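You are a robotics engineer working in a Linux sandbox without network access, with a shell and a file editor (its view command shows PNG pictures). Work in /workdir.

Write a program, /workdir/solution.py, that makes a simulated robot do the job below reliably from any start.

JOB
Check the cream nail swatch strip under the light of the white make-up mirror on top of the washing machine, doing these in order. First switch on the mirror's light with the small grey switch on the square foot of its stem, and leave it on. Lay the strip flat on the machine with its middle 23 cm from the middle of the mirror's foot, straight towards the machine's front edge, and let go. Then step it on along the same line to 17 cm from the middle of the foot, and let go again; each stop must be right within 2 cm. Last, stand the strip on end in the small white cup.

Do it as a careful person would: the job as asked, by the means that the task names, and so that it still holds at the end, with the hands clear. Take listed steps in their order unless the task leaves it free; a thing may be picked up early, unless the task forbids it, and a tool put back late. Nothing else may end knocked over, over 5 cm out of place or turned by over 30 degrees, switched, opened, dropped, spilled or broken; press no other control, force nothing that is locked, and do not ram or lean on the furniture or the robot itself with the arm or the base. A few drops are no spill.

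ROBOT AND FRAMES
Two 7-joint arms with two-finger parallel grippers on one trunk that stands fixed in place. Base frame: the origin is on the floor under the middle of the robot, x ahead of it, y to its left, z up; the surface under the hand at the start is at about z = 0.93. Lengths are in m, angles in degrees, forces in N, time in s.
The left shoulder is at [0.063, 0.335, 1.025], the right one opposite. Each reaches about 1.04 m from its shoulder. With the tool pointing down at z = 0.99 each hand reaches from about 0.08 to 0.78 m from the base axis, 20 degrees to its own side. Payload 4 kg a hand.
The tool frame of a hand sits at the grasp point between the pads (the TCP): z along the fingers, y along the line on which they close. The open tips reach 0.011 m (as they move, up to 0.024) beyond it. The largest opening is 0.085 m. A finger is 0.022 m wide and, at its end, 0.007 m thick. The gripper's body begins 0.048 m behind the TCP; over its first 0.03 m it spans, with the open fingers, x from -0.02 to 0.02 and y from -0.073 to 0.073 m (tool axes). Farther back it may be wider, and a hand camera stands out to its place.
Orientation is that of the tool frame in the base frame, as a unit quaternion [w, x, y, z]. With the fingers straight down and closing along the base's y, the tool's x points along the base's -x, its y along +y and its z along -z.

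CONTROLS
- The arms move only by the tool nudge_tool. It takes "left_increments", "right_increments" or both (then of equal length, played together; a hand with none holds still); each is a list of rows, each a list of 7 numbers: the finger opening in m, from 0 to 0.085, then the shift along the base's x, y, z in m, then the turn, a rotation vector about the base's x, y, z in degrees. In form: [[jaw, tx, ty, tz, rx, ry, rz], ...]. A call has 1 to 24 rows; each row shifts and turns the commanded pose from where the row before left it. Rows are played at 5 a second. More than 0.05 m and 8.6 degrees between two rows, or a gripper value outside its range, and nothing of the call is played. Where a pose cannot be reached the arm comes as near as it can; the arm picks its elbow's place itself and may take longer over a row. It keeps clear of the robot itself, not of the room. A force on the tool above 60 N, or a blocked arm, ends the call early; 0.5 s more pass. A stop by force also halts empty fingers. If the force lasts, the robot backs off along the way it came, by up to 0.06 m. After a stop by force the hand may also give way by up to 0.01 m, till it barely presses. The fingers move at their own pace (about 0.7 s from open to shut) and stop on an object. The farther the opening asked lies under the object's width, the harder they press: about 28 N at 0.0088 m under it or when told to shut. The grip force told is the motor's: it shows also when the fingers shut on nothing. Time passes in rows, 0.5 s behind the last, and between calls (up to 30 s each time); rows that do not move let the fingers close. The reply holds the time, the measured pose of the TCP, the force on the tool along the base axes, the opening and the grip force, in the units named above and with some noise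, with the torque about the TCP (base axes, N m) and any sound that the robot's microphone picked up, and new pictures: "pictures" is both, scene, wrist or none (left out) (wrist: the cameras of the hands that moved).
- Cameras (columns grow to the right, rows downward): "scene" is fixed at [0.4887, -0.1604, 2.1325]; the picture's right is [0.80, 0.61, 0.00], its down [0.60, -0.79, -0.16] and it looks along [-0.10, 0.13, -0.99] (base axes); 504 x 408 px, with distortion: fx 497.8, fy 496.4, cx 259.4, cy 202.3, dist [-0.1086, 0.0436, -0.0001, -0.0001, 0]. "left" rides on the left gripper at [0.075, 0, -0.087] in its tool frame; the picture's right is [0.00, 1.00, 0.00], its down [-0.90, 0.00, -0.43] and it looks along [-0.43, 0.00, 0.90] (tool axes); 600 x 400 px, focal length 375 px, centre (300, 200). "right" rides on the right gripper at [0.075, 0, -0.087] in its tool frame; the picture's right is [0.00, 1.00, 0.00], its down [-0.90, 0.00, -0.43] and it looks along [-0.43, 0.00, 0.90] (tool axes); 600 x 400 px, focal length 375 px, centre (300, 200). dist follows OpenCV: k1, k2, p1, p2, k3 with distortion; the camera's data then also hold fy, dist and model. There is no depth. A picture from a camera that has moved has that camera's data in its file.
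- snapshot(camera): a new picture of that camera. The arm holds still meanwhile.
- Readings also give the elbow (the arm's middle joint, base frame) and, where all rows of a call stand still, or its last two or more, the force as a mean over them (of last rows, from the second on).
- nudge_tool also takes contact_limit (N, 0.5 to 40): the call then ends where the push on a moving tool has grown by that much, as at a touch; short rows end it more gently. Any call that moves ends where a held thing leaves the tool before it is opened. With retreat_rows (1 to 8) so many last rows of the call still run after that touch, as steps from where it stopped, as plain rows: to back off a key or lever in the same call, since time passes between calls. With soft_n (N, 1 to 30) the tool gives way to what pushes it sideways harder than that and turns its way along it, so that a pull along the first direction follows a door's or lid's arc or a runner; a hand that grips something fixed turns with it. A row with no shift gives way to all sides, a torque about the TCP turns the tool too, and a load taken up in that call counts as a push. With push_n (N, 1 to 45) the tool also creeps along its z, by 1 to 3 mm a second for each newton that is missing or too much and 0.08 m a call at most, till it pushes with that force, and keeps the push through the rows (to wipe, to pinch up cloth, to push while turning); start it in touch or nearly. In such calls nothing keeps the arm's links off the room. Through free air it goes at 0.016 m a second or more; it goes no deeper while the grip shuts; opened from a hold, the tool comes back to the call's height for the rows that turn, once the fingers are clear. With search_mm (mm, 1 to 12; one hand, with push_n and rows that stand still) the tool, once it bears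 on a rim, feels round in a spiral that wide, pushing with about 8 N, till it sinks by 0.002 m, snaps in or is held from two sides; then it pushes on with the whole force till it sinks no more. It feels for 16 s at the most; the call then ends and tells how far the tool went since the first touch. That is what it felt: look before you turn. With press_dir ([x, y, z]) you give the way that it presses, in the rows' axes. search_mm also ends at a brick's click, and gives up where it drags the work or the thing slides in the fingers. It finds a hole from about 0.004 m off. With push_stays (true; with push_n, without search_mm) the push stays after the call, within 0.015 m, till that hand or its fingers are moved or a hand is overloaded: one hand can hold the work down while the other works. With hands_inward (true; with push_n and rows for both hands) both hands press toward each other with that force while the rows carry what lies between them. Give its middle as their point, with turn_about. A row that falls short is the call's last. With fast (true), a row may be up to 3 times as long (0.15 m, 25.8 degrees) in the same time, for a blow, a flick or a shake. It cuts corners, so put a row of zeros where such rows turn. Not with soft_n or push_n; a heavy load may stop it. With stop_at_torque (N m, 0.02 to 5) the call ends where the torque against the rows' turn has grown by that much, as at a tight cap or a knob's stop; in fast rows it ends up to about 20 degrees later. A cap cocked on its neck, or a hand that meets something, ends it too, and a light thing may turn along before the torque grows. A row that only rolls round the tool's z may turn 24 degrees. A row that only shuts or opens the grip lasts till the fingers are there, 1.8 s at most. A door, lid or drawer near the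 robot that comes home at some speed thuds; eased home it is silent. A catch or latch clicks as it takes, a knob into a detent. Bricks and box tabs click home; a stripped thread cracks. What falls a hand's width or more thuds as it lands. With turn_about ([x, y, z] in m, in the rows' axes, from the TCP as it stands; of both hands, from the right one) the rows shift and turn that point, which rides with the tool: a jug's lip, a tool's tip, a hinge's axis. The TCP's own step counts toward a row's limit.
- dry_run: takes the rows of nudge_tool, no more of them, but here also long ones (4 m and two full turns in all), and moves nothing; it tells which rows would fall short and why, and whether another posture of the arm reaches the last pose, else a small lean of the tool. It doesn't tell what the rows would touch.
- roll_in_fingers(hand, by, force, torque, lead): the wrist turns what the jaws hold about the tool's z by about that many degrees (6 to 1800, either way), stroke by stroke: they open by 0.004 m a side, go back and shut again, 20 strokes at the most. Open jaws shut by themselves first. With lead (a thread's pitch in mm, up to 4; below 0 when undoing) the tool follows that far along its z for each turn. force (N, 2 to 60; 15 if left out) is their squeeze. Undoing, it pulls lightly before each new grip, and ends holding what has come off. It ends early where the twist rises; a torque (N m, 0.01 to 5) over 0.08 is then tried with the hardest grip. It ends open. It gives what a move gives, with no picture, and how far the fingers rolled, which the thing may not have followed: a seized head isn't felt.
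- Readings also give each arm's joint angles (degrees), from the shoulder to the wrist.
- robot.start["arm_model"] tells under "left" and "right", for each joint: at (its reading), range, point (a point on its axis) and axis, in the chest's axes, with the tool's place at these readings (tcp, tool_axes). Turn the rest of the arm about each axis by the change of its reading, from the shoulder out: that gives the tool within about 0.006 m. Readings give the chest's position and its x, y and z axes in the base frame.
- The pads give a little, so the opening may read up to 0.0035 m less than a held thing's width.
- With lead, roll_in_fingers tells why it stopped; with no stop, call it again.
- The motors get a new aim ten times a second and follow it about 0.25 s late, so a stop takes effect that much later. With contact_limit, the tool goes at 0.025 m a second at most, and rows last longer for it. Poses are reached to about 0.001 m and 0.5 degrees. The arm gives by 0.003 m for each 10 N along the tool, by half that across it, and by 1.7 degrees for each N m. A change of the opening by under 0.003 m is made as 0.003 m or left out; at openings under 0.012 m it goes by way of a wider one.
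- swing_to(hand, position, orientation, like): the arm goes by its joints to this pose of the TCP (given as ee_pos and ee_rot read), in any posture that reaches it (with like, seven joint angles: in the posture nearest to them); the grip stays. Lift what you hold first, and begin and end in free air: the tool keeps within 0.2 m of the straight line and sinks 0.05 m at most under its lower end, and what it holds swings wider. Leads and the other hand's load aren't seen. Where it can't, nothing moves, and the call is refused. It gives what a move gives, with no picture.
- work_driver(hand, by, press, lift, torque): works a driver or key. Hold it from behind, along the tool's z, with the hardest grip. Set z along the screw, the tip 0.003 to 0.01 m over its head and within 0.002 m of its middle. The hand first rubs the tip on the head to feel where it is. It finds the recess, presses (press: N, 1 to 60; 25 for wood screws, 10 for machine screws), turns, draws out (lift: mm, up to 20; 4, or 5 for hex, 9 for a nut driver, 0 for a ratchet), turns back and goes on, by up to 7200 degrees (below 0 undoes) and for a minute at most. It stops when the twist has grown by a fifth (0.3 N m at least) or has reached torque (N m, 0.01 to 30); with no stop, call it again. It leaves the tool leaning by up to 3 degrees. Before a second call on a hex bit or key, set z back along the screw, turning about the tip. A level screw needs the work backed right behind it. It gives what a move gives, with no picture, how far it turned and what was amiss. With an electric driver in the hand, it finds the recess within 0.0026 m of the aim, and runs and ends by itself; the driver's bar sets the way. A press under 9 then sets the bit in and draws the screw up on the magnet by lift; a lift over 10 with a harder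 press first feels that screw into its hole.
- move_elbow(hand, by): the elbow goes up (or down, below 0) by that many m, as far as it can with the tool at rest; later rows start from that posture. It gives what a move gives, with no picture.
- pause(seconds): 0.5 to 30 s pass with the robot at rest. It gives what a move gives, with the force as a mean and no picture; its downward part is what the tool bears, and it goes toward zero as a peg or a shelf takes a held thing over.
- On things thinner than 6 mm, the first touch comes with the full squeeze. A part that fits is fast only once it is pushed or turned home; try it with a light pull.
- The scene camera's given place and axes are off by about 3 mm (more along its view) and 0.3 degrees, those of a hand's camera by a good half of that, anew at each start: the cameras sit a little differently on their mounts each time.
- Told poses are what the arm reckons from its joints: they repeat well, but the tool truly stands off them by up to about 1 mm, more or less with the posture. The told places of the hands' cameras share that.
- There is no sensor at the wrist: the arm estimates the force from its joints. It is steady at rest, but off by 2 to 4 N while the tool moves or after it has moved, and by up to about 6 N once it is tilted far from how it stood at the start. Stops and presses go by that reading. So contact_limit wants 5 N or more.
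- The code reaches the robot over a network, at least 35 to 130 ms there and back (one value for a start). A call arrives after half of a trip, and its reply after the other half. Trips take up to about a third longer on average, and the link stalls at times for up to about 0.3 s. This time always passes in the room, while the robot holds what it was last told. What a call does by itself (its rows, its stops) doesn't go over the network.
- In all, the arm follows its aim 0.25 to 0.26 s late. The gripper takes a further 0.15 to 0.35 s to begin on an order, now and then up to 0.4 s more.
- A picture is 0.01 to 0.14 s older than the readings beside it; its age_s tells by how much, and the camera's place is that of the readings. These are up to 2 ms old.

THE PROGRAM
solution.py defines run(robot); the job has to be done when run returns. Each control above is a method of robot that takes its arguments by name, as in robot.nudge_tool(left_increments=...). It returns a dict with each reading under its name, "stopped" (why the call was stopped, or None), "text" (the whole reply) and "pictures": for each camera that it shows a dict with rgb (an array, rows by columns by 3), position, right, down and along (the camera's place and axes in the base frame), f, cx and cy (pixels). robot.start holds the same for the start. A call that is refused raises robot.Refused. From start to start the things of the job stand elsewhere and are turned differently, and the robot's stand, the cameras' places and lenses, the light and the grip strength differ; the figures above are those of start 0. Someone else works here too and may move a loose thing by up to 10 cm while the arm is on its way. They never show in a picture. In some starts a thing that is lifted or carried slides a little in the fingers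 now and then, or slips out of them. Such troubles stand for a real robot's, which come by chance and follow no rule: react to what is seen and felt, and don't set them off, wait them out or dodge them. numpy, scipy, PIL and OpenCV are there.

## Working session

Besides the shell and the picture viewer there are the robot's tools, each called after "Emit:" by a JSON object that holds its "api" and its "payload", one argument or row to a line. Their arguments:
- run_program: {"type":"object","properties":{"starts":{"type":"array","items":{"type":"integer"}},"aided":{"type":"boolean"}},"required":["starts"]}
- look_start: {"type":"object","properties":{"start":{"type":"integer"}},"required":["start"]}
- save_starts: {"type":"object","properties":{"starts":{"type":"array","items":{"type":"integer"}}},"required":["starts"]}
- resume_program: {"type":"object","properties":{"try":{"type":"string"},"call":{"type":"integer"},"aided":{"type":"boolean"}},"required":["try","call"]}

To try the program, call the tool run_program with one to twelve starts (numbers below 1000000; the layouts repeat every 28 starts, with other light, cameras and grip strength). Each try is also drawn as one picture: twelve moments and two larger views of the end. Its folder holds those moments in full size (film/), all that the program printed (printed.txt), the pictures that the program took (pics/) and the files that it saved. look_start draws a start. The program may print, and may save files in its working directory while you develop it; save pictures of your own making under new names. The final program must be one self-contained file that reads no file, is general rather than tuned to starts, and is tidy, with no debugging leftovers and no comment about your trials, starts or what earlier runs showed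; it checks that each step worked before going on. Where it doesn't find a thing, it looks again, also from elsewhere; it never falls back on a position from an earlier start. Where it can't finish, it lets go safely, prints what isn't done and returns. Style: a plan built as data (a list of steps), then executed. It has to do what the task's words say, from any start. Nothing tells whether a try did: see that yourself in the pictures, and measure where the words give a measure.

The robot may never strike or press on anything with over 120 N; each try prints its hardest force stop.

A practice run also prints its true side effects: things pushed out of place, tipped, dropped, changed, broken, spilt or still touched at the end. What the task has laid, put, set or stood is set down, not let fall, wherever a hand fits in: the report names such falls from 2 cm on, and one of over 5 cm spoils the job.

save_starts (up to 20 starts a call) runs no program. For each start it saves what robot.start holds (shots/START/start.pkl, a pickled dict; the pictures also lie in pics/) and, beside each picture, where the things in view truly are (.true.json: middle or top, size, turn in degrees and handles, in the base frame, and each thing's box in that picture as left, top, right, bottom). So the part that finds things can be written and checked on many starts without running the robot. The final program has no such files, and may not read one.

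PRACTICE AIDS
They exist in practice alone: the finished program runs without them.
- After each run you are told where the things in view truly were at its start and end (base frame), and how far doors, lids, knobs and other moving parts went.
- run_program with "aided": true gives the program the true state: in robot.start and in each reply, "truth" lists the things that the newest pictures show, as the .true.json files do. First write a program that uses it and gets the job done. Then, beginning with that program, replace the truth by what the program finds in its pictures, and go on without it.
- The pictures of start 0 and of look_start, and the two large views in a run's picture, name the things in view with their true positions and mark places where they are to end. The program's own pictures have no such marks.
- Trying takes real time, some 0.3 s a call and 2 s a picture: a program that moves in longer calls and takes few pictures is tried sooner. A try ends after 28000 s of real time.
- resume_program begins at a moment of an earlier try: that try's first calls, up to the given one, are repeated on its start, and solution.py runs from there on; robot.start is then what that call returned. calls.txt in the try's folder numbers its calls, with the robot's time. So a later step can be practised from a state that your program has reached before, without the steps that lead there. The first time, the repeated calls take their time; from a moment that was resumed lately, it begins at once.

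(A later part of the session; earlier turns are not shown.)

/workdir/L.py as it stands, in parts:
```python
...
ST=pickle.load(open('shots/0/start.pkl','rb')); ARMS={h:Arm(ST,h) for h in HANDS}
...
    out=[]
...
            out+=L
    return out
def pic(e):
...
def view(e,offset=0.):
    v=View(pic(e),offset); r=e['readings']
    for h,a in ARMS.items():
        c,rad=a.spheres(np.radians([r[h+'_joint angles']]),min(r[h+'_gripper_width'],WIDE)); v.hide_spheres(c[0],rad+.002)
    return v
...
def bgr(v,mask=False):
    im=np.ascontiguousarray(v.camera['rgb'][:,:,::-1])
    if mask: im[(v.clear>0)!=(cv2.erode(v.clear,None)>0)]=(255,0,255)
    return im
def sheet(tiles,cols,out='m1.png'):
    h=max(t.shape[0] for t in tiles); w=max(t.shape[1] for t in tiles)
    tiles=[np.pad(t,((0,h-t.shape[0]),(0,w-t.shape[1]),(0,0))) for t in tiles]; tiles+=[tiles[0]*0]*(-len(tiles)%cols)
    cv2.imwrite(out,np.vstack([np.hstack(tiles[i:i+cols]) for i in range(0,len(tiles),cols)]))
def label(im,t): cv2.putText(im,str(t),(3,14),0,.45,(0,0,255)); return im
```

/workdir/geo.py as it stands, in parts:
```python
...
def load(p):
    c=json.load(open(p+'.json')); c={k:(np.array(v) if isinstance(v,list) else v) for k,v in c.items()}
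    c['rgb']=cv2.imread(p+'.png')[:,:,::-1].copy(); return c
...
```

Emit:
{"api": "run_program", "payload": {
  "starts": [0,1,3,4],
  "aided": true
}}

```text
start 0: the program ran to its end; ended at 174 s after 86 calls; force stops 0; side effects: none; picture: runs/006_start0/film.png
truly, at the start (base frame, m): mirror light switch middle [0.7, -0.114, 0.958], turned to -0.0 degrees (shut 0.0, open 24.0); nail swatch middle [0.368, -0.072, 0.937], turned 90.0 degrees; washer top top [0.625, -0.025, 0.93], turned -90.0 degrees; rinsing cup middle [0.507, 0.134, 0.968], turned 37.0 degrees; make-up mirror head middle [0.663, -0.055, 1.13], turned to 0.0 degrees (shut 0.0, open 60.0); washer soap drawer middle [0.377, 0.191, 0.85], slid to 0.0 (shut 0.0, open 0.2); washer power button middle [0.294, -0.205, 0.84], slid to -0.0 (shut 0.0, open 0.002); gel polish pot middle [0.57, -0.283, 0.939], turned 0.0 degrees; washer program dial middle [0.286, -0.02, 0.856], turned to -0.0 degrees (shut 0.0, open 315.0); make-up mirror lid middle [0.633, -0.117, 0.956], turned to -0.0 degrees (shut 0.0, open 92.0); washer start button middle [0.294, -0.31, 0.84], slid to -0.0 (shut 0.0, open 0.002); make-up mirror middle [0.663, -0.081, 1.03], turned 0.0 degrees
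truly, at the end (base frame, m): mirror light switch middle [0.7, -0.113, 0.958], turned to 24.0 degrees (shut 0.0, open 24.0); nail swatch middle [0.507, 0.133, 0.989], turned -70.0 degrees; washer top top [0.625, -0.025, 0.93], turned -90.0 degrees; rinsing cup middle [0.507, 0.134, 0.968], turned 37.0 degrees; lint screen middle [0.45, -0.54, 0.954], turned 0.0 degrees; dryer water tank middle [0.368, -0.482, 0.848], slid to 0.0 (shut 0.0, open 0.2); gel polish pot middle [0.57, -0.283, 0.939], turned 0.0 degrees; washer soap drawer middle [0.377, 0.191, 0.85], slid to 0.0 (shut 0.0, open 0.2); water heater dial middle [0.435, 0.748, 0.96], turned to 90.0 degrees (shut 0.0, open 180.0); dryer program dial middle [0.286, -0.695, 0.856], turned to -0.0 degrees (shut 0.0, open 315.0)
truly, parts that move: mirror light switch turns from 0 (shut) to 24 (open) degrees: -0 at the start, -0 to 24 on the way, 24 at the end; make-up mirror head turns from 0 (shut) to 60 (open) degrees: 0 at the start, 0 to 0 on the way, 0 at the end; washer soap drawer slides from 0 (shut) to 200 (open) mm: 0 at the start, 0 to 0 on the way, 0 at the end; washer power button slides from 0 (shut) to 2 (open) mm: -0 at the start, -0 to -0 on the way, -0 at the end; washer program dial turns from 0 (shut) to 315 (open) degrees: -0 at the start, -0 to -0 on the way, -0 at the end; make-up mirror lid turns from 0 (shut) to 92 (open) degrees: -0 at the start, -0 to -0 on the way, -0 at the end; washer start button slides from 0 (shut) to 2 (open) mm: -0 at the start, -0 to -0 on the way, -0 at the end; water heater dial turns from 0 (shut) to 180 (open) degrees: 90 at the start, 90 to 90 on the way, 90 at the end
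0.968], 'cup': [0.507, 0.134, 0.968], 'pot': [0.57, -0.283, 0.939]} (90.0, 0)
     found mirror [-2.7 10.3]
  -> look 0.6s ('machine [ 0.296 -0.016] -0.3 | mirror [ 0.663 -0.086] 0.0 e[0. 0.] | strip [ 0.493 -0.084] 0.0 e[0. 0.] | cup [0.507 0.134] 0.0 e[0. 0.] | pot [ 0.57  -0.283] 0.0 e[0. 0.]', {'strip'})
  -> choose 0.5s (np.float64(0.4196562716970693), 'left', array([[ 0.3491,  3.1416, -0.05  ]]))
  71 t146.0 nudge l [0.4752, -0.0021, 1.0596] q[25, 29, -55, 96, 72, 79, -20] w0.03 F[0.1, 0.9, -0.8]  
  72 t149.7 nudge l [0.506, 0.0804, 1.1329] q[8, 27, -67, 88, 67, 88, 80] w0.03 F[0.2, 0.0, -0.1]  
  73 snap left {'mirror': [0.663, -0.086], 'strip': [0.524, 0.086, 1.083], 'cup': [0.507, 0.134, 0.968], 'pot': [0.57, -0.283, 0.939]} (-70.0, 90)
     found cup [ 0.5 -2. ]
  -> inspect 0.0s cup [0.507 0.134] 0.0 e[0. 0.]
  74 t151.2 nudge l [0.4892, 0.127, 1.1179] q[-4, 21, -72, 98, 64, 82, 79] w0.03 F[0.6, -0.7, 1.1]  
  75 snap left {'mirror': [0.663, -0.086], 'strip': [0.507, 0.133, 1.068], 'cup': [0.507, 0.134, 0.968], 'pot': [0.57, -0.283, 0.939]} (-70.0, 90)
  76 t154.6 nudge l [0.4889, 0.1268, 1.076] q[-1, 24, -70, 103, 67, 79, 72] w0.03 F[0.1, 0.7, 0.3]  
  77 t158.1 nudge l [0.4891, 0.1273, 1.0392] q[1, 27, -67, 108, 70, 77, 66] w0.03 F[1.0, 0.1, 1.7]  stopped in row 14 (left hand): the force on the tool changed by as much as was asked; the commanded pose now l
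  78 t159.6 nudge l [0.4891, 0.1273, 1.0392] q[1, 27, -67, 108, 70, 77, 66] w0.046 F[1.1, -0.1, 1.1]  
  79 snap left {'mirror': [0.663, -0.086], 'strip': [0.507, 0.133, 0.989], 'cup': [0.507, 0.134, 0.968], 'pot': [0.57, -0.283, 0.939]} (-70.0, 90)
  80 t161.6 nudge l [0.4415, 0.1096, 1.1299] q[0, 18, -74, 98, 60, 85, 77] w0.046 F[1.2, 1.2, -2.2]  
  81 t163.2 nudge l [0.4415, 0.1097, 1.1299] q[0, 18, -74, 98, 60, 85, 77] w0.0847 F[1.0, 1.1, -2.0]  
  82 snap left {'mirror': [0.663, -0.086], 'strip': [0.507, 0.133, 0.989], 'cup': [0.507, 0.134, 0.968], 'pot': [0.57, -0.283, 0.939]} (-70.0, 90)
  83 t166.9 nudge l [0.3875, 0.1432, 1.1711] q[-23, -11, -57, 95, 10, 70, 49] w0.0847 F[1.5, 0.4, 0.8]  
  84 t170.4 nudge l [0.3337, 0.4192, 1.1524] q[-38, -13, -7, 100, -11, 81, 42] w0.0847 F[1.3, -1.1, -0.8]  
  85 t173.5 swing l [0.3325, 0.4193, 1.1528] q[14, -17, 27, 101, 2, 80, 23] w0.0847 F[-0.6, 0.5, 0.0]  
  86 snap scene {'mirror': [0.663, -0.086], 'strip': [0.507, 0.133, 0.989], 'cup': [0.507, 0.134, 0.968], 'pot': [0.57, -0.283, 0.939]} (-70.0, 90)
Done: stand the strip on end in the cup

start 1: the program ran to its end; ended at 139 s after 72 calls; force stops 0; side effects: none; picture: runs/006_start1/film.png
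truly, at the start (base frame, m): mirror light switch middle [0.748, -0.02, 0.958], turned to -0.0 degrees (shut 0.0, open 24.0); nail swatch middle [0.428, -0.126, 0.937], turned 90.0 degrees; washer top top [0.625, 0.025, 0.93], turned -90.0 degrees; rinsing cup middle [0.457, 0.168, 0.968], turned 11.0 degrees; washer power button middle [0.294, -0.155, 0.84], slid to -0.0 (shut 0.0, open 0.002); washer start button middle [0.294, -0.26, 0.84], slid to -0.0 (shut 0.0, open 0.002); washer soap drawer middle [0.377, 0.241, 0.85], slid to 0.0 (shut 0.0, open 0.2); washer program dial middle [0.286, 0.03, 0.856], turned to -0.0 degrees (shut 0.0, open 315.0); make-up mirror head middle [0.711, 0.039, 1.13], turned to 0.0 degrees (shut 0.0, open 60.0); make-up mirror lid middle [0.681, -0.023, 0.956], turned to -0.0 degrees (shut 0.0, open 92.0); lint screen middle [0.45, -0.49, 0.954], turned 0.0 degrees; dryer water tank middle [0.368, -0.432, 0.848], slid to 0.0 (shut 0.0, open 0.2)
truly, at the end (base frame, m): mirror light switch middle [0.748, -0.019, 0.958], turned to 24.0 degrees (shut 0.0, open 24.0); nail swatch middle [0.46, 0.167, 0.989], turned -50.0 degrees; washer top top [0.625, 0.025, 0.93], turned -90.0 degrees; rinsing cup middle [0.457, 0.168, 0.968], turned 11.0 degrees; lint screen middle [0.45, -0.49, 0.954], turned 0.0 degrees; dryer water tank middle [0.368, -0.432, 0.848], slid to 0.0 (shut 0.0, open 0.2); lint ball middle [0.42, -0.65, 0.935], turned 150.0 degrees; lint ball middle [0.39, -0.69, 0.935], turned 0.0 degrees; washer soap drawer middle [0.377, 0.241, 0.85], slid to 0.0 (shut 0.0, open 0.2); dryer program dial middle [0.286, -0.645, 0.856], turned to -0.0 degrees (shut 0.0, open 315.0); water heater dial middle [0.435, 0.798,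 0.96], turned to 90.0 degrees (shut 0.0, open 180.0)
truly, parts that move: mirror light switch turns from 0 (shut) to 24 (open) degrees: -0 at the start, -0 to 24 on the way, 24 at the end; washer power button slides from 0 (shut) to 2 (open) mm: -0 at the start, -0 to -0 on the way, -0 at the end; washer start button slides from 0 (shut) to 2 (open) mm: -0 at the start, -0 to -0 on the way, -0 at the end; washer soap drawer slides from 0 (shut) to 200 (open) mm: 0 at the start, 0 to 0 on the way, 0 at the end; washer program dial turns from 0 (shut) to 315 (open) degrees: -0 at the start, -0 to -0 on the way, -0 at the end; make-up mirror head turns from 0 (shut) to 60 (open) degrees: 0 at the start, 0 to 0 on the way, 0 at the end; make-up mirror lid turns from 0 (shut) to 92 (open) degrees: -0 at the start, -0 to -0 on the way, -0 at the end; dryer water tank slides from 0 (shut) to 200 (open) mm: 0 at the start, 0 to 0 on the way, 0 at the end
8], 'strip': [0.541, 0.007, 0.967], 'cup': [0.457, 0.168, 0.968], 'pot': [0.767, -0.26, 0.939]} (90.0, 0)
  56 snap scene {'mirror': [0.711, 0.008], 'strip': [0.541, 0.007, 0.967], 'cup': [0.457, 0.168, 0.968], 'pot': [0.767, -0.26, 0.939]} (90.0, 0)
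  -> look 0.0s ('machine [0.301 0.026] 0.1 | mirror [0.711 0.008] 0.0 e[0. 0.] | strip [0.541 0.007] 0.0 e[0. 0.] | cup [0.457 0.168] 0.0 e[0. 0.] | pot [ 0.769 -0.258] 0.0 e[1.6 2.1]', {'strip'})
  -> choose 0.5s (np.float64(0.41110073790903195), 'left', array([[ 0.6981,  3.1416, -0.05  ]]))
  57 t112.6 nudge l [0.4839, 0.0627, 1.0623] q[49, 19, -11, 99, 54, 66, -12] w0.03 F[-1.5, -1.9, -0.2]  
  58 t116.4 nudge l [0.4751, 0.1154, 1.1318] q[40, 18, -19, 84, 47, 87, 76] w0.03 F[-2.2, -1.6, -0.5]  
  59 snap left {'mirror': [0.711, 0.008], 'strip': [0.491, 0.129, 1.084], 'cup': [0.457, 0.168, 0.968]} (-50.0, 90)
     found cup [ 1.5 -0.2]
  -> inspect 0.1s cup [0.457 0.168] 0.0 e[0. 0.]
  60 t117.9 nudge l [0.4438, 0.1542, 1.1178] q[38, 12, -19, 95, 46, 83, 73] w0.03 F[-0.5, -1.1, 1.0]  
  61 snap left {'mirror': [0.711, 0.008], 'strip': [0.46, 0.168, 1.069], 'cup': [0.457, 0.168, 0.968]} (-50.0, 90)
  62 t121.3 nudge l [0.444, 0.1544, 1.0755] q[38, 14, -19, 101, 48, 78, 67] w0.03 F[-2.0, 0.2, 0.4]  
  63 t125.0 nudge l [0.4437, 0.1537, 1.0374] q[39, 17, -19, 105, 50, 74, 61] w0.03 F[-1.4, -2.0, 2.4]  stopped in row 14 (left hand): the force on the tool changed by as much as was asked; the commanded pose now l
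  64 t126.3 nudge l [0.4437, 0.1537, 1.0374] q[39, 17, -19, 105, 50, 74, 61] w0.0456 F[-1.2, -1.9, 1.5]  
  65 snap left {'mirror': [0.711, 0.008], 'strip': [0.459, 0.167, 0.989], 'cup': [0.457, 0.168, 0.968]} (-50.0, 90)
  66 t128.5 nudge l [0.4033, 0.1237, 1.1307] q[44, 13, -22, 92, 45, 90, 69] w0.0456 F[-1.5, -0.5, -0.3]  
  67 t130.1 nudge l [0.4034, 0.1236, 1.1297] q[44, 13, -22, 92, 45, 90, 69] w0.0852 F[-1.6, -0.2, -0.6]  
  68 snap left {'mirror': [0.711, 0.008], 'strip': [0.46, 0.167, 0.989], 'cup': [0.457, 0.168, 0.968]} (-50.0, 90)
  69 t134.3 nudge l [0.3662, 0.2762, 1.1408] q[26, -17, -2, 109, 20, 68, 41] w0.0852 F[-0.1, -0.5, -0.2]  
  70 t138.0 nudge l [0.3311, 0.421, 1.1498] q[9, -16, 25, 101, 1, 80, 26] w0.0852 F[-0.4, 0.1, -1.7]  
  71 t138.9 swing l [0.3322, 0.4197, 1.1515] q[13, -17, 27, 101, 2, 80, 24] w0.0852 F[-1.1, -1.4, 0.0]  
  72 snap scene {'mirror': [0.711, 0.008], 'strip': [0.46, 0.167, 0.989], 'cup': [0.457, 0.168, 0.968]} (-50.0, 90)
Done: stand the strip on end in the cup

start 3: the program ran to its end; ended at 192 s after 95 calls; force stops 0; side effects: none; picture: runs/006_start3/film.png
truly, at the start (base frame, m): mirror light switch middle [0.94, -0.098, 0.958], turned to -0.0 degrees (shut 0.0, open 24.0); nail swatch middle [0.549, -0.33, 0.937], turned 90.0 degrees; washer top top [0.725, -0.025, 0.93], turned -90.0 degrees; rinsing cup middle [0.453, 0.216, 0.968], turned -112.0 degrees; washer power button middle [0.394, -0.205, 0.84], slid to -0.0 (shut 0.0, open 0.002); washer program dial middle [0.386, -0.02, 0.856], turned to -0.0 degrees (shut 0.0, open 315.0); washer soap drawer middle [0.477, 0.191, 0.85], slid to 0.0 (shut 0.0, open 0.2); washer start button middle [0.394, -0.31, 0.84], slid to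 -0.0 (shut 0.0, open 0.002); gel polish pot middle [0.67, -0.208, 0.939], turned 0.0 degrees
truly, at the end (base frame, m): mirror light switch middle [0.94, -0.096, 0.958], turned to 24.0 degrees (shut 0.0, open 24.0); nail swatch middle [0.452, 0.219, 0.989], turned -30.0 degrees; washer top top [0.725, -0.025, 0.93], turned -90.0 degrees; rinsing cup middle [0.453, 0.216, 0.968], turned -112.0 degrees; lint screen middle [0.55, -0.54, 0.954], turned 0.0 degrees; washer start button middle [0.394, -0.31, 0.84], slid to -0.0 (shut 0.0, open 0.002); dryer water tank middle [0.468, -0.482, 0.848], slid to 0.0 (shut 0.0, open 0.2); washer power button middle [0.394, -0.205, 0.84], slid to -0.0 (shut 0.0, open 0.002); washer soap drawer middle [0.477, 0.191, 0.85], slid to 0.0 (shut 0.0, open 0.2); dryer program dial middle [0.386, -0.695, 0.856], turned to -0.0 degrees (shut 0.0, open 315.0); water heater dial middle [0.535, 0.748, 0.96], turned to 90.0 degrees (shut 0.0, open 180.0)
truly, parts that move: mirror light switch turns from 0 (shut) to 24 (open) degrees: -0 at the start, -0 to 24 on the way, 24 at the end; washer power button slides from 0 (shut) to 2 (open) mm: -0 at the start, -0 to -0 on the way, -0 at the end; washer program dial turns from 0 (shut) to 315 (open) degrees: -0 at the start, -0 to -0 on the way, -0 at the end; washer soap drawer slides from 0 (shut) to 200 (open) mm: 0 at the start, 0 to 0 on the way, 0 at the end; washer start button slides from 0 (shut) to 2 (open) mm: -0 at the start, -0 to -0 on the way, -0 at the end; water heater dial turns from 0 (shut) to 180 (open) degrees: 90 at the start, 90 to 90 on the way, 90 at the end; dryer water tank slides from 0 (shut) to 200 (open) mm: 0 at the start, 0 to 0 on the way, 0 at the end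; make-up mirror lid turns from 0 (shut) to 92 (open) degrees: -0 at the start, -0 to -0 on the way, -0 at the end
 'cup': [0.453, 0.216, 0.968], 'pot': [0.67, -0.208, 0.939]} (90.0, 2)
  79 snap scene {'mirror': [0.903, -0.069], 'strip': [0.734, -0.067, 0.965], 'cup': [0.453, 0.216, 0.968], 'pot': [0.67, -0.208, 0.939]} (90.0, 2)
  -> look 0.0s ('machine [ 0.401 -0.018] -0.5 | mirror [ 0.903 -0.069] 0.0 e[0. 0.] | strip [ 0.734 -0.067] 0.0 e[0. 0.] | cup [0.453 0.216] 0.0 e[0. 0.] | pot [ 0.672 -0.205] 0.0 e[2.4 2.6]', {'strip'})
  -> choose 0.6s (np.float64(0.2188125464490172), 'right', array([[ 1.0472,  3.1416, -0.05  ]]))
  80 t161.1 nudge r [0.5814, 0.0573, 1.0631] q[56, 21, 24, 95, -10, 20, -91] w0.03 F[3.4, -1.4, -3.2]  
  81 t165.1 nudge r [0.4838, 0.1739, 1.1342] q[64, 21, 28, 80, -33, 44, -144] w0.03 F[3.6, -0.2, -2.3]  
  82 snap right {'mirror': [0.903, -0.069], 'strip': [0.494, 0.193, 1.079], 'cup': [0.453, 0.216, 0.968]} (-30.0, 91)
     found cup [-1.  -1.7]
  -> inspect 0.1s cup [0.453 0.216] 0.0 e[0. 0.]
  83 t166.7 nudge r [0.4416, 0.1983, 1.1201] q[71, 20, 29, 85, -30, 39, -151] w0.03 F[3.4, 0.1, -2.8]  
  84 snap right {'mirror': [0.903, -0.069], 'strip': [0.452, 0.218, 1.065], 'cup': [0.453, 0.216, 0.968]} (-30.0, 91)
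  85 t170.3 nudge r [0.4418, 0.1991, 1.0777] q[69, 22, 26, 90, -33, 32, -146] w0.03 F[2.4, -0.5, -1.5]  
  86 t173.8 nudge r [0.4409, 0.1995, 1.0443] q[67, 24, 22, 94, -37, 26, -141] w0.03 F[1.9, -1.0, -1.0]  stopped in row 14 (right hand): the force on the tool changed by as much as was asked; the commanded pose now 
  87 t175.3 nudge r [0.4409, 0.1995, 1.0443] q[67, 24, 22, 94, -37, 26, -141] w0.0456 F[2.0, -0.8, -2.0]  
  88 snap right {'mirror': [0.903, -0.069], 'strip': [0.452, 0.219, 0.989], 'cup': [0.453, 0.216, 0.968]} (-30.0, 90)
  89 t177.4 nudge r [0.4179, 0.1546, 1.1307] q[73, 13, 30, 92, -26, 38, -152] w0.0456 F[1.3, -0.3, -4.1]  
  90 t179.1 nudge r [0.4181, 0.1548, 1.1303] q[73, 13, 30, 92, -26, 38, -152] w0.0851 F[1.1, -0.7, -3.6]  
  91 snap right {'mirror': [0.903, -0.069], 'strip': [0.452, 0.219, 0.989], 'cup': [0.453, 0.216, 0.968]} (-30.0, 90)
  92 t183.7 nudge r [0.3735, -0.1402, 1.141] q[77, -17, 32, 107, 17, 60, -102] w0.0851 F[2.2, 0.1, -2.3]  
  93 t187.7 nudge r [0.3306, -0.4187, 1.1515] q[88, -47, 39, 102, 40, 103, -32] w0.0851 F[1.9, 1.5, -1.7]  
  94 t191.8 swing r [0.3323, -0.4198, 1.1524] q[14, -17, 28, 101, 2, 80, 24] w0.0851 F[1.3, -0.2, -1.1]  
  95 snap scene {'mirror': [0.903, -0.069], 'strip': [0.452, 0.219, 0.989], 'cup': [0.453, 0.216, 0.968]} (-30.0, 90)
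Done: stand the strip on end in the cup

start 4: the program ran to its end; ended at 171 s after 84 calls; force stops 0; side effects: none; picture: runs/006_start4/film.png
truly, at the start (base frame, m): mirror light switch middle [0.904, -0.075, 0.958], turned to -0.0 degrees (shut 0.0, open 24.0); nail swatch middle [0.779, -0.194, 0.937], turned 90.0 degrees; washer top top [0.675, -0.025, 0.93], turned -90.0 degrees; rinsing cup middle [0.834, 0.167, 0.968], turned -16.0 degrees; washer program dial middle [0.336, -0.02, 0.856], turned to -0.0 degrees (shut 0.0, open 315.0); washer soap drawer middle [0.427, 0.191, 0.85], slid to 0.0 (shut 0.0, open 0.2); washer power button middle [0.344, -0.205, 0.84], slid to -0.0 (shut 0.0, open 0.002); washer start button middle [0.344, -0.31, 0.84], slid to -0.0 (shut 0.0, open 0.002)
truly, at the end (base frame, m): mirror light switch middle [0.904, -0.073, 0.958], turned to 24.0 degrees (shut 0.0, open 24.0); nail swatch middle [0.833, 0.17, 0.989], turned -130.0 degrees; washer top top [0.675, -0.025, 0.93], turned -90.0 degrees; rinsing cup middle [0.834, 0.167, 0.968], turned -16.0 degrees; lint screen middle [0.5, -0.54, 0.954], turned 0.0 degrees; dryer water tank middle [0.418, -0.482, 0.848], slid to 0.0 (shut 0.0, open 0.2); washer soap drawer middle [0.427, 0.191, 0.85], slid to 0.0 (shut 0.0, open 0.2); dryer program dial middle [0.336, -0.695, 0.856], turned to -0.0 degrees (shut 0.0, open 315.0); water heater dial middle [0.485, 0.748, 0.96], turned to 90.0 degrees (shut 0.0, open 180.0)
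truly, parts that move: mirror light switch turns from 0 (shut) to 24 (open) degrees: -0 at the start, -0 to 24 on the way, 24 at the end; washer program dial turns from 0 (shut) to 315 (open) degrees: -0 at the start, -0 to -0 on the way, -0 at the end; washer soap drawer slides from 0 (shut) to 200 (open) mm: 0 at the start, 0 to 0 on the way, 0 at the end; washer power button slides from 0 (shut) to 2 (open) mm: -0 at the start, -0 to -0 on the way, -0 at the end; washer start button slides from 0 (shut) to 2 (open) mm: -0 at the start, -0 to -0 on the way, -0 at the end; water heater dial turns from 0 (shut) to 180 (open) degrees: 90 at the start, 90 to 90 on the way, 90 at the end; dryer water tank slides from 0 (shut) to 200 (open) mm: 0 at the start, 0 to 0 on the way, 0 at the end; make-up mirror lid turns from 0 (shut) to 92 (open) degrees: -0 at the start, -0 to -0 on the way, -0 at the end
[0.834, 0.167, 0.968], 'pot': [0.811, -0.31, 0.939]} (90.0, 0)
  68 snap scene {'mirror': [0.867, -0.046], 'strip': [0.697, -0.045, 0.968], 'cup': [0.834, 0.167, 0.968], 'pot': [0.811, -0.31, 0.939]} (90.0, 0)
  -> look 0.0s ('machine [ 0.345 -0.022] 0.0 | mirror [ 0.867 -0.046] 0.0 e[0. 0.] | strip [ 0.697 -0.045] 0.0 e[0. 0.] | cup [0.834 0.167] 0.0 e[0. 0.] | pot [ 0.807 -0.306] 0.0 e[-4.4  3.9]', {'strip'})
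  -> choose 0.5s (np.float64(0.5221475858562953), 'left', array([[-0.6981, -3.1416, -0.05  ]]))
  69 t141.8 nudge l [0.7181, 0.0523, 1.0609] q[14, 30, -17, 82, 26, 26, -116] w0.0301 F[-1.7, -0.4, -0.8]  
  70 t145.6 nudge l [0.7849, 0.1431, 1.1307] q[-4, 39, -22, 52, -8, 54, -147] w0.0301 F[0.2, -1.9, 0.2]  
  71 snap left {'mirror': [0.867, -0.046], 'strip': [0.8, 0.131, 1.081], 'cup': [0.834, 0.167, 0.968]} (-130.0, 90)
     found cup [ 1.8 -1. ]
  -> inspect 0.1s cup [0.834 0.167] 0.0 e[0. 0.]
  72 t147.1 nudge l [0.8172, 0.1822, 1.116] q[-7, 44, -22, 45, -8, 58, -143] w0.0301 F[-1.6, -1.5, 1.6]  
  73 snap left {'mirror': [0.867, -0.046], 'strip': [0.832, 0.17, 1.066], 'cup': [0.834, 0.167, 0.968]} (-130.0, 90)
  74 t150.6 nudge l [0.8175, 0.1818, 1.0743] q[-8, 45, -23, 52, -9, 51, -140] w0.0301 F[0.5, -0.6, 1.7]  
  75 t154.3 nudge l [0.8176, 0.1817, 1.0389] q[-9, 46, -25, 57, -8, 45, -139] w0.0301 F[-0.8, -0.9, 1.5]  stopped in row 14 (left hand): the force on the tool changed by as much as was asked; the commanded pose now l
  76 t155.7 nudge l [0.8176, 0.1818, 1.0389] q[-9, 46, -25, 57, -8, 45, -139] w0.0454 F[-0.6, -0.9, 0.6]  
  77 snap left {'mirror': [0.867, -0.046], 'strip': [0.833, 0.17, 0.989], 'cup': [0.834, 0.167, 0.968]} (-130.0, 90)
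  78 t157.8 nudge l [0.7802, 0.2121, 1.1303] q[-13, 38, -25, 54, -11, 56, -139] w0.0454 F[0.4, -1.8, -0.3]  
  79 t159.3 nudge l [0.7802, 0.2124, 1.1305] q[-13, 38, -25, 54, -11, 56, -139] w0.0851 F[0.3, -1.8, 0.0]  
  80 snap left {'mirror': [0.867, -0.046], 'strip': [0.833, 0.17, 0.989], 'cup': [0.834, 0.167, 0.968]} (-130.0, 90)
  81 t163.3 nudge l [0.5561, 0.3159, 1.1417] q[-41, 10, -41, 87, -6, 59, -61] w0.0851 F[-0.2, 0.2, -0.3]  
  82 t167.1 nudge l [0.3321, 0.4198, 1.1526] q[-55, -14, -19, 100, -15, 82, 47] w0.0851 F[1.4, 0.8, -0.4]  
  83 t171.0 swing l [0.3323, 0.4195, 1.1513] q[13, -17, 27, 101, 3, 79, 23] w0.0851 F[-0.9, -0.4, -0.5]  
  84 snap scene {'mirror': [0.867, -0.046], 'strip': [0.833, 0.17, 0.989], 'cup': [0.834, 0.167, 0.968]} (-130.0, 90)
Done: stand the strip on end in the cup
```

```bash
cd /workdir; export OMP_NUM_THREADS=1; for s in 0 1 3 4; do echo == $s; grep -E 'Setback|Done|found|click|choose' runs/006_start$s/printed.txt | cut -c1-150 | sed -E 's/np.float64//; s/ +/ /g' | tr '\n' ';' | cut -c1-2200; echo; done
python - <<'E'
s=open('L.py').read()
s=s.replace('''def log(run):
    d=glob.glob(f'runs/{int(run):03d}_*')[0]; L=pickle.load(open(d+'/log.pkl','rb'))
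    for e in L: e['run']=int(run); e['id']=f"{run}:{e['n']}"
    return L''','''def log(*runs):
    out=[]
    for run in runs:
        for d in sorted(glob.glob(f'runs/{int(run):03d}_*/log.pkl')):
            L=pickle.load(open(d,'rb')); s=d.split('start')[1].split('/')[0]
            for e in L: e['run']=int(run); e['start']=s; e['id']=f"{run}/{s}:{e['n']}"
            out+=L
    return out''')
open('L.py','w').write(s)
E
python - <<'E'
from L import *
T=[]
for s in ('0','3'):
    E=[e for e in log(6) if e['start']==s and 'stand_in_cup' in e['stack']]
    for e in E[-7:]:
        if e['camera']=='scene' and e is not E[-1]: continue
        v=view(e); T.append(label(bgr(v,True),e['id']))
sheet(T,3)
E
```

```text
== 0
 found mirror [-2.2 9.5]; found strip [-1.9 8.1]; found cup [-2.8 7. ]; found pot [-1.7 7.1]; -> choose 2.0s ((0.268353011354797), 'right', array([[1.0472, 0.8727]])); found mirror [5.8 2. ]; 8 t29.1 nudge r [0.6936, -0.1113, 0.9844] q[14, 38, 21, 88, -77, 56, 108] w0.0 F[-2.4, 0.0, 11.7] click ; found mirror None;Done: switch on the mirror's light; found mirror [-2.5 10.5]; -> choose 2.1s ((0.2646556458888601), 'left', array([[0. , 0.2618, 0. , 0. ]])); found strip [-12.5 2.6];Setback while trying to lay the strip 23 cm from the mirror's foot: the fingers didn't close on the strip's sides; found mirror [-2.7 10.3]; found strip [-4.3 8.3]; -> choose 2.2s ((0.27640441416755884), 'right', array([[0. , 0.2618, 0. , 0. ]])); found strip None; found strip [ 2.3 -0.4]; found mirror [-2.7 10.3];Done: lay the strip 23 cm from the mirror's foot; found mirror [-2.7 10.3]; -> choose 1.8s ((0.3885532004737352), 'right', array([[ 0. , 0.5236, -0.02 , 0. ]])); found strip [ 1.6 -0.4]; found strip [ 1. -1.7]; found mirror [-2.7 10.3];Done: step the strip on to 17 cm from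 the mirror's foot; found mirror [-2.7 10.3]; -> choose 3.1s ((0.6955214993485952), 'left', array([[ 0. , 0.8378, -0.039 , -1.0472, -3.1416, 0.05 ]])); found strip [-2.2 2. ]; found mirror [-2.7 10.3]; -> choose 0.5s ((0.4196562716970693), 'left', array([[ 0.3491, 3.1416, -0.05 ]])); found cup [ 0.5 -2. ];Done: stand the strip on end in the cup;

== 1
 found mirror [1.6 2.3]; found strip [2. 0.8]; found cup [-0.2 0.3]; -> choose 2.1s ((0.26191320189151324), 'right', array([[1.0472, 0.8727]])); found mirror None; 8 t30.2 nudge r [0.7417, -0.0176, 0.9838] q[15, 44, 9, 74, -68, 47, 93] w0.0 F[-1.9, -0.5, 8.9] click ; found mirror [-2. 2.5];Done: switch on the mirror's light; -> choose 2.0s ((0.28771887938415597), 'left', array([[0. , 0.2618, 0. , 0. ]])); found strip None; found strip None;Done: lay the strip 23 cm from the mirror's foot; -> choose 1.8s ((0.36937830803040606), 'left', array([[ 0. , 0.5236, -0.02 , 0. ]])); found strip None; found strip [38.3 1.3];Done: step the strip on to 17 cm from the mirror's foot; -> choose 3.1s ((0.5188531757047674), 'left', array([[ 0. , 0.8378, -0.039 , -1.0472, -3.1416, -0.05 ]])); found strip [-3.9 0.6]; -> choose 0.5s ((0.41110073790903195), 'left', array([[ 0.6981, 3.1416, -0.05 ]])); found cup [ 1.5 -0.2];Done: stand the strip on end in the cup;

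== 3
 found mirror [3.6 4.7]; found strip [1.3 4.8]; found cup [4. 7.]; -> choose 2.3s ((0.3868702534270074), 'right', array([[0.7854, 1.0472]])); found mirror [-3.4 1.3]; 8 t31.9 nudge r [0.9286, -0.0953, 0.9808] q[6, 63, 8, 42, -70, 43, 80] w0.0 F[3.8, 0.4, 4.6] click ; found mirror [-3. 1.1];Done: switch on the mirror's light; -> choose 1.3s ((0.33648704077092156), 'right', array([[0. , 0.2618, 0. , 0. ]])); found strip [-0.9 -0.2];Setback while trying to lay the strip 23 cm from the mirror's foot: a finger met something beside the strip; found strip [2.1 4. ]; -> choose 1.3s ((0.2537184507861991), 'right', array([[0. , 0.2618, 0. , 0. ]])); found strip [-0.4 -0.4];Setback while trying to lay the strip 23 cm from the mirror's foot: stopped in row 8 (right hand): the held thing left the tool; the commanded pose is; found strip [3.5 4.7]; -> choose 1.4s ((0.1952368444245372), 'right', array([[0. , 0.2618, 0. , 0. ]])); found strip [ 0. -0.4]; found strip [0.3 0.2];Done: lay the strip 23 cm from the mirror's foot; -> choose 1.2s ((0.3891413805036959), 'right', array([[ 0. , 0.5236, -0.02 , 0. ]])); found strip [-0.7 0.1]; found strip [-1.2 -0.3];Done: step the strip on to 17 cm from the mirror's foot; -> choose 3.1s ((0.3128401989262584), 'right', array([[ 0. , 0.8378, -0.039 , 1.0472, 3.1416, -0.05 ]])); found strip [-0.4 0. ]; -> choose 0.6s ((0.2188125464490172), 'right', array([[ 1.0472, 3.1416, -0.05 ]])); found cup [-1. -1.7];Done: stand the strip on end in the cup;

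== 4
 found mirror [-484.7 -200.9]; found strip [-2.7 4.8]; found cup [-7. 4.2]; -> choose 2.3s ((0.37298921466638646), 'right', array([[1.0472, 1.0472]])); found mirror [51.3 55. ]; 8 t30.9 nudge r [0.8951, -0.0759, 0.9798] q[5, 68, 13, 31, -73, 62, 84] w0.0 F[2.1, 3.3, 4.7] click ; found mirror [50.8 53. ];Done: switch on the mirror's light; -> choose 0.9s ((0.31332749230458673), 'right', array([[0. , 0.5236, 0. , 0. ]])); found strip [ 0.5 -1.9];Setback while trying to lay the strip 23 cm from the mirror's foot: the fingers didn't close on the strip's sides; found strip [-2.7 5.1]; -> choose 1.1s ((0.24738191882844013), 'right', array([[0. , 0.5236, 0. , 0. ]])); found strip [ 0.8 -1. ]; found strip None;Done: lay the strip 23 cm from the mirror's foot; -> choose 1.5s ((0.3357469342274805), 'right', array([[ 0. , 0.5236, -0.02 , 0. ]])); found strip [ 0.8 -1. ]; found strip [ 0.5 -0.9];Done: step the strip on to 17 cm from the mirror's foot; -> choose 2.9s ((0.7555003537559676), 'left', array([[ 0. , 0.8378, -0.039 , -0.6981, -3.1416, -0.05 ]])); found strip [-5.9 -1. ]; -> choose 0.5s ((0.5221475858562953), 'left', array([[-0.6981, -3.1416, -0.05 ]])); found cup [ 1.8 -1. ];Done: stand the strip on end in the cup;
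```

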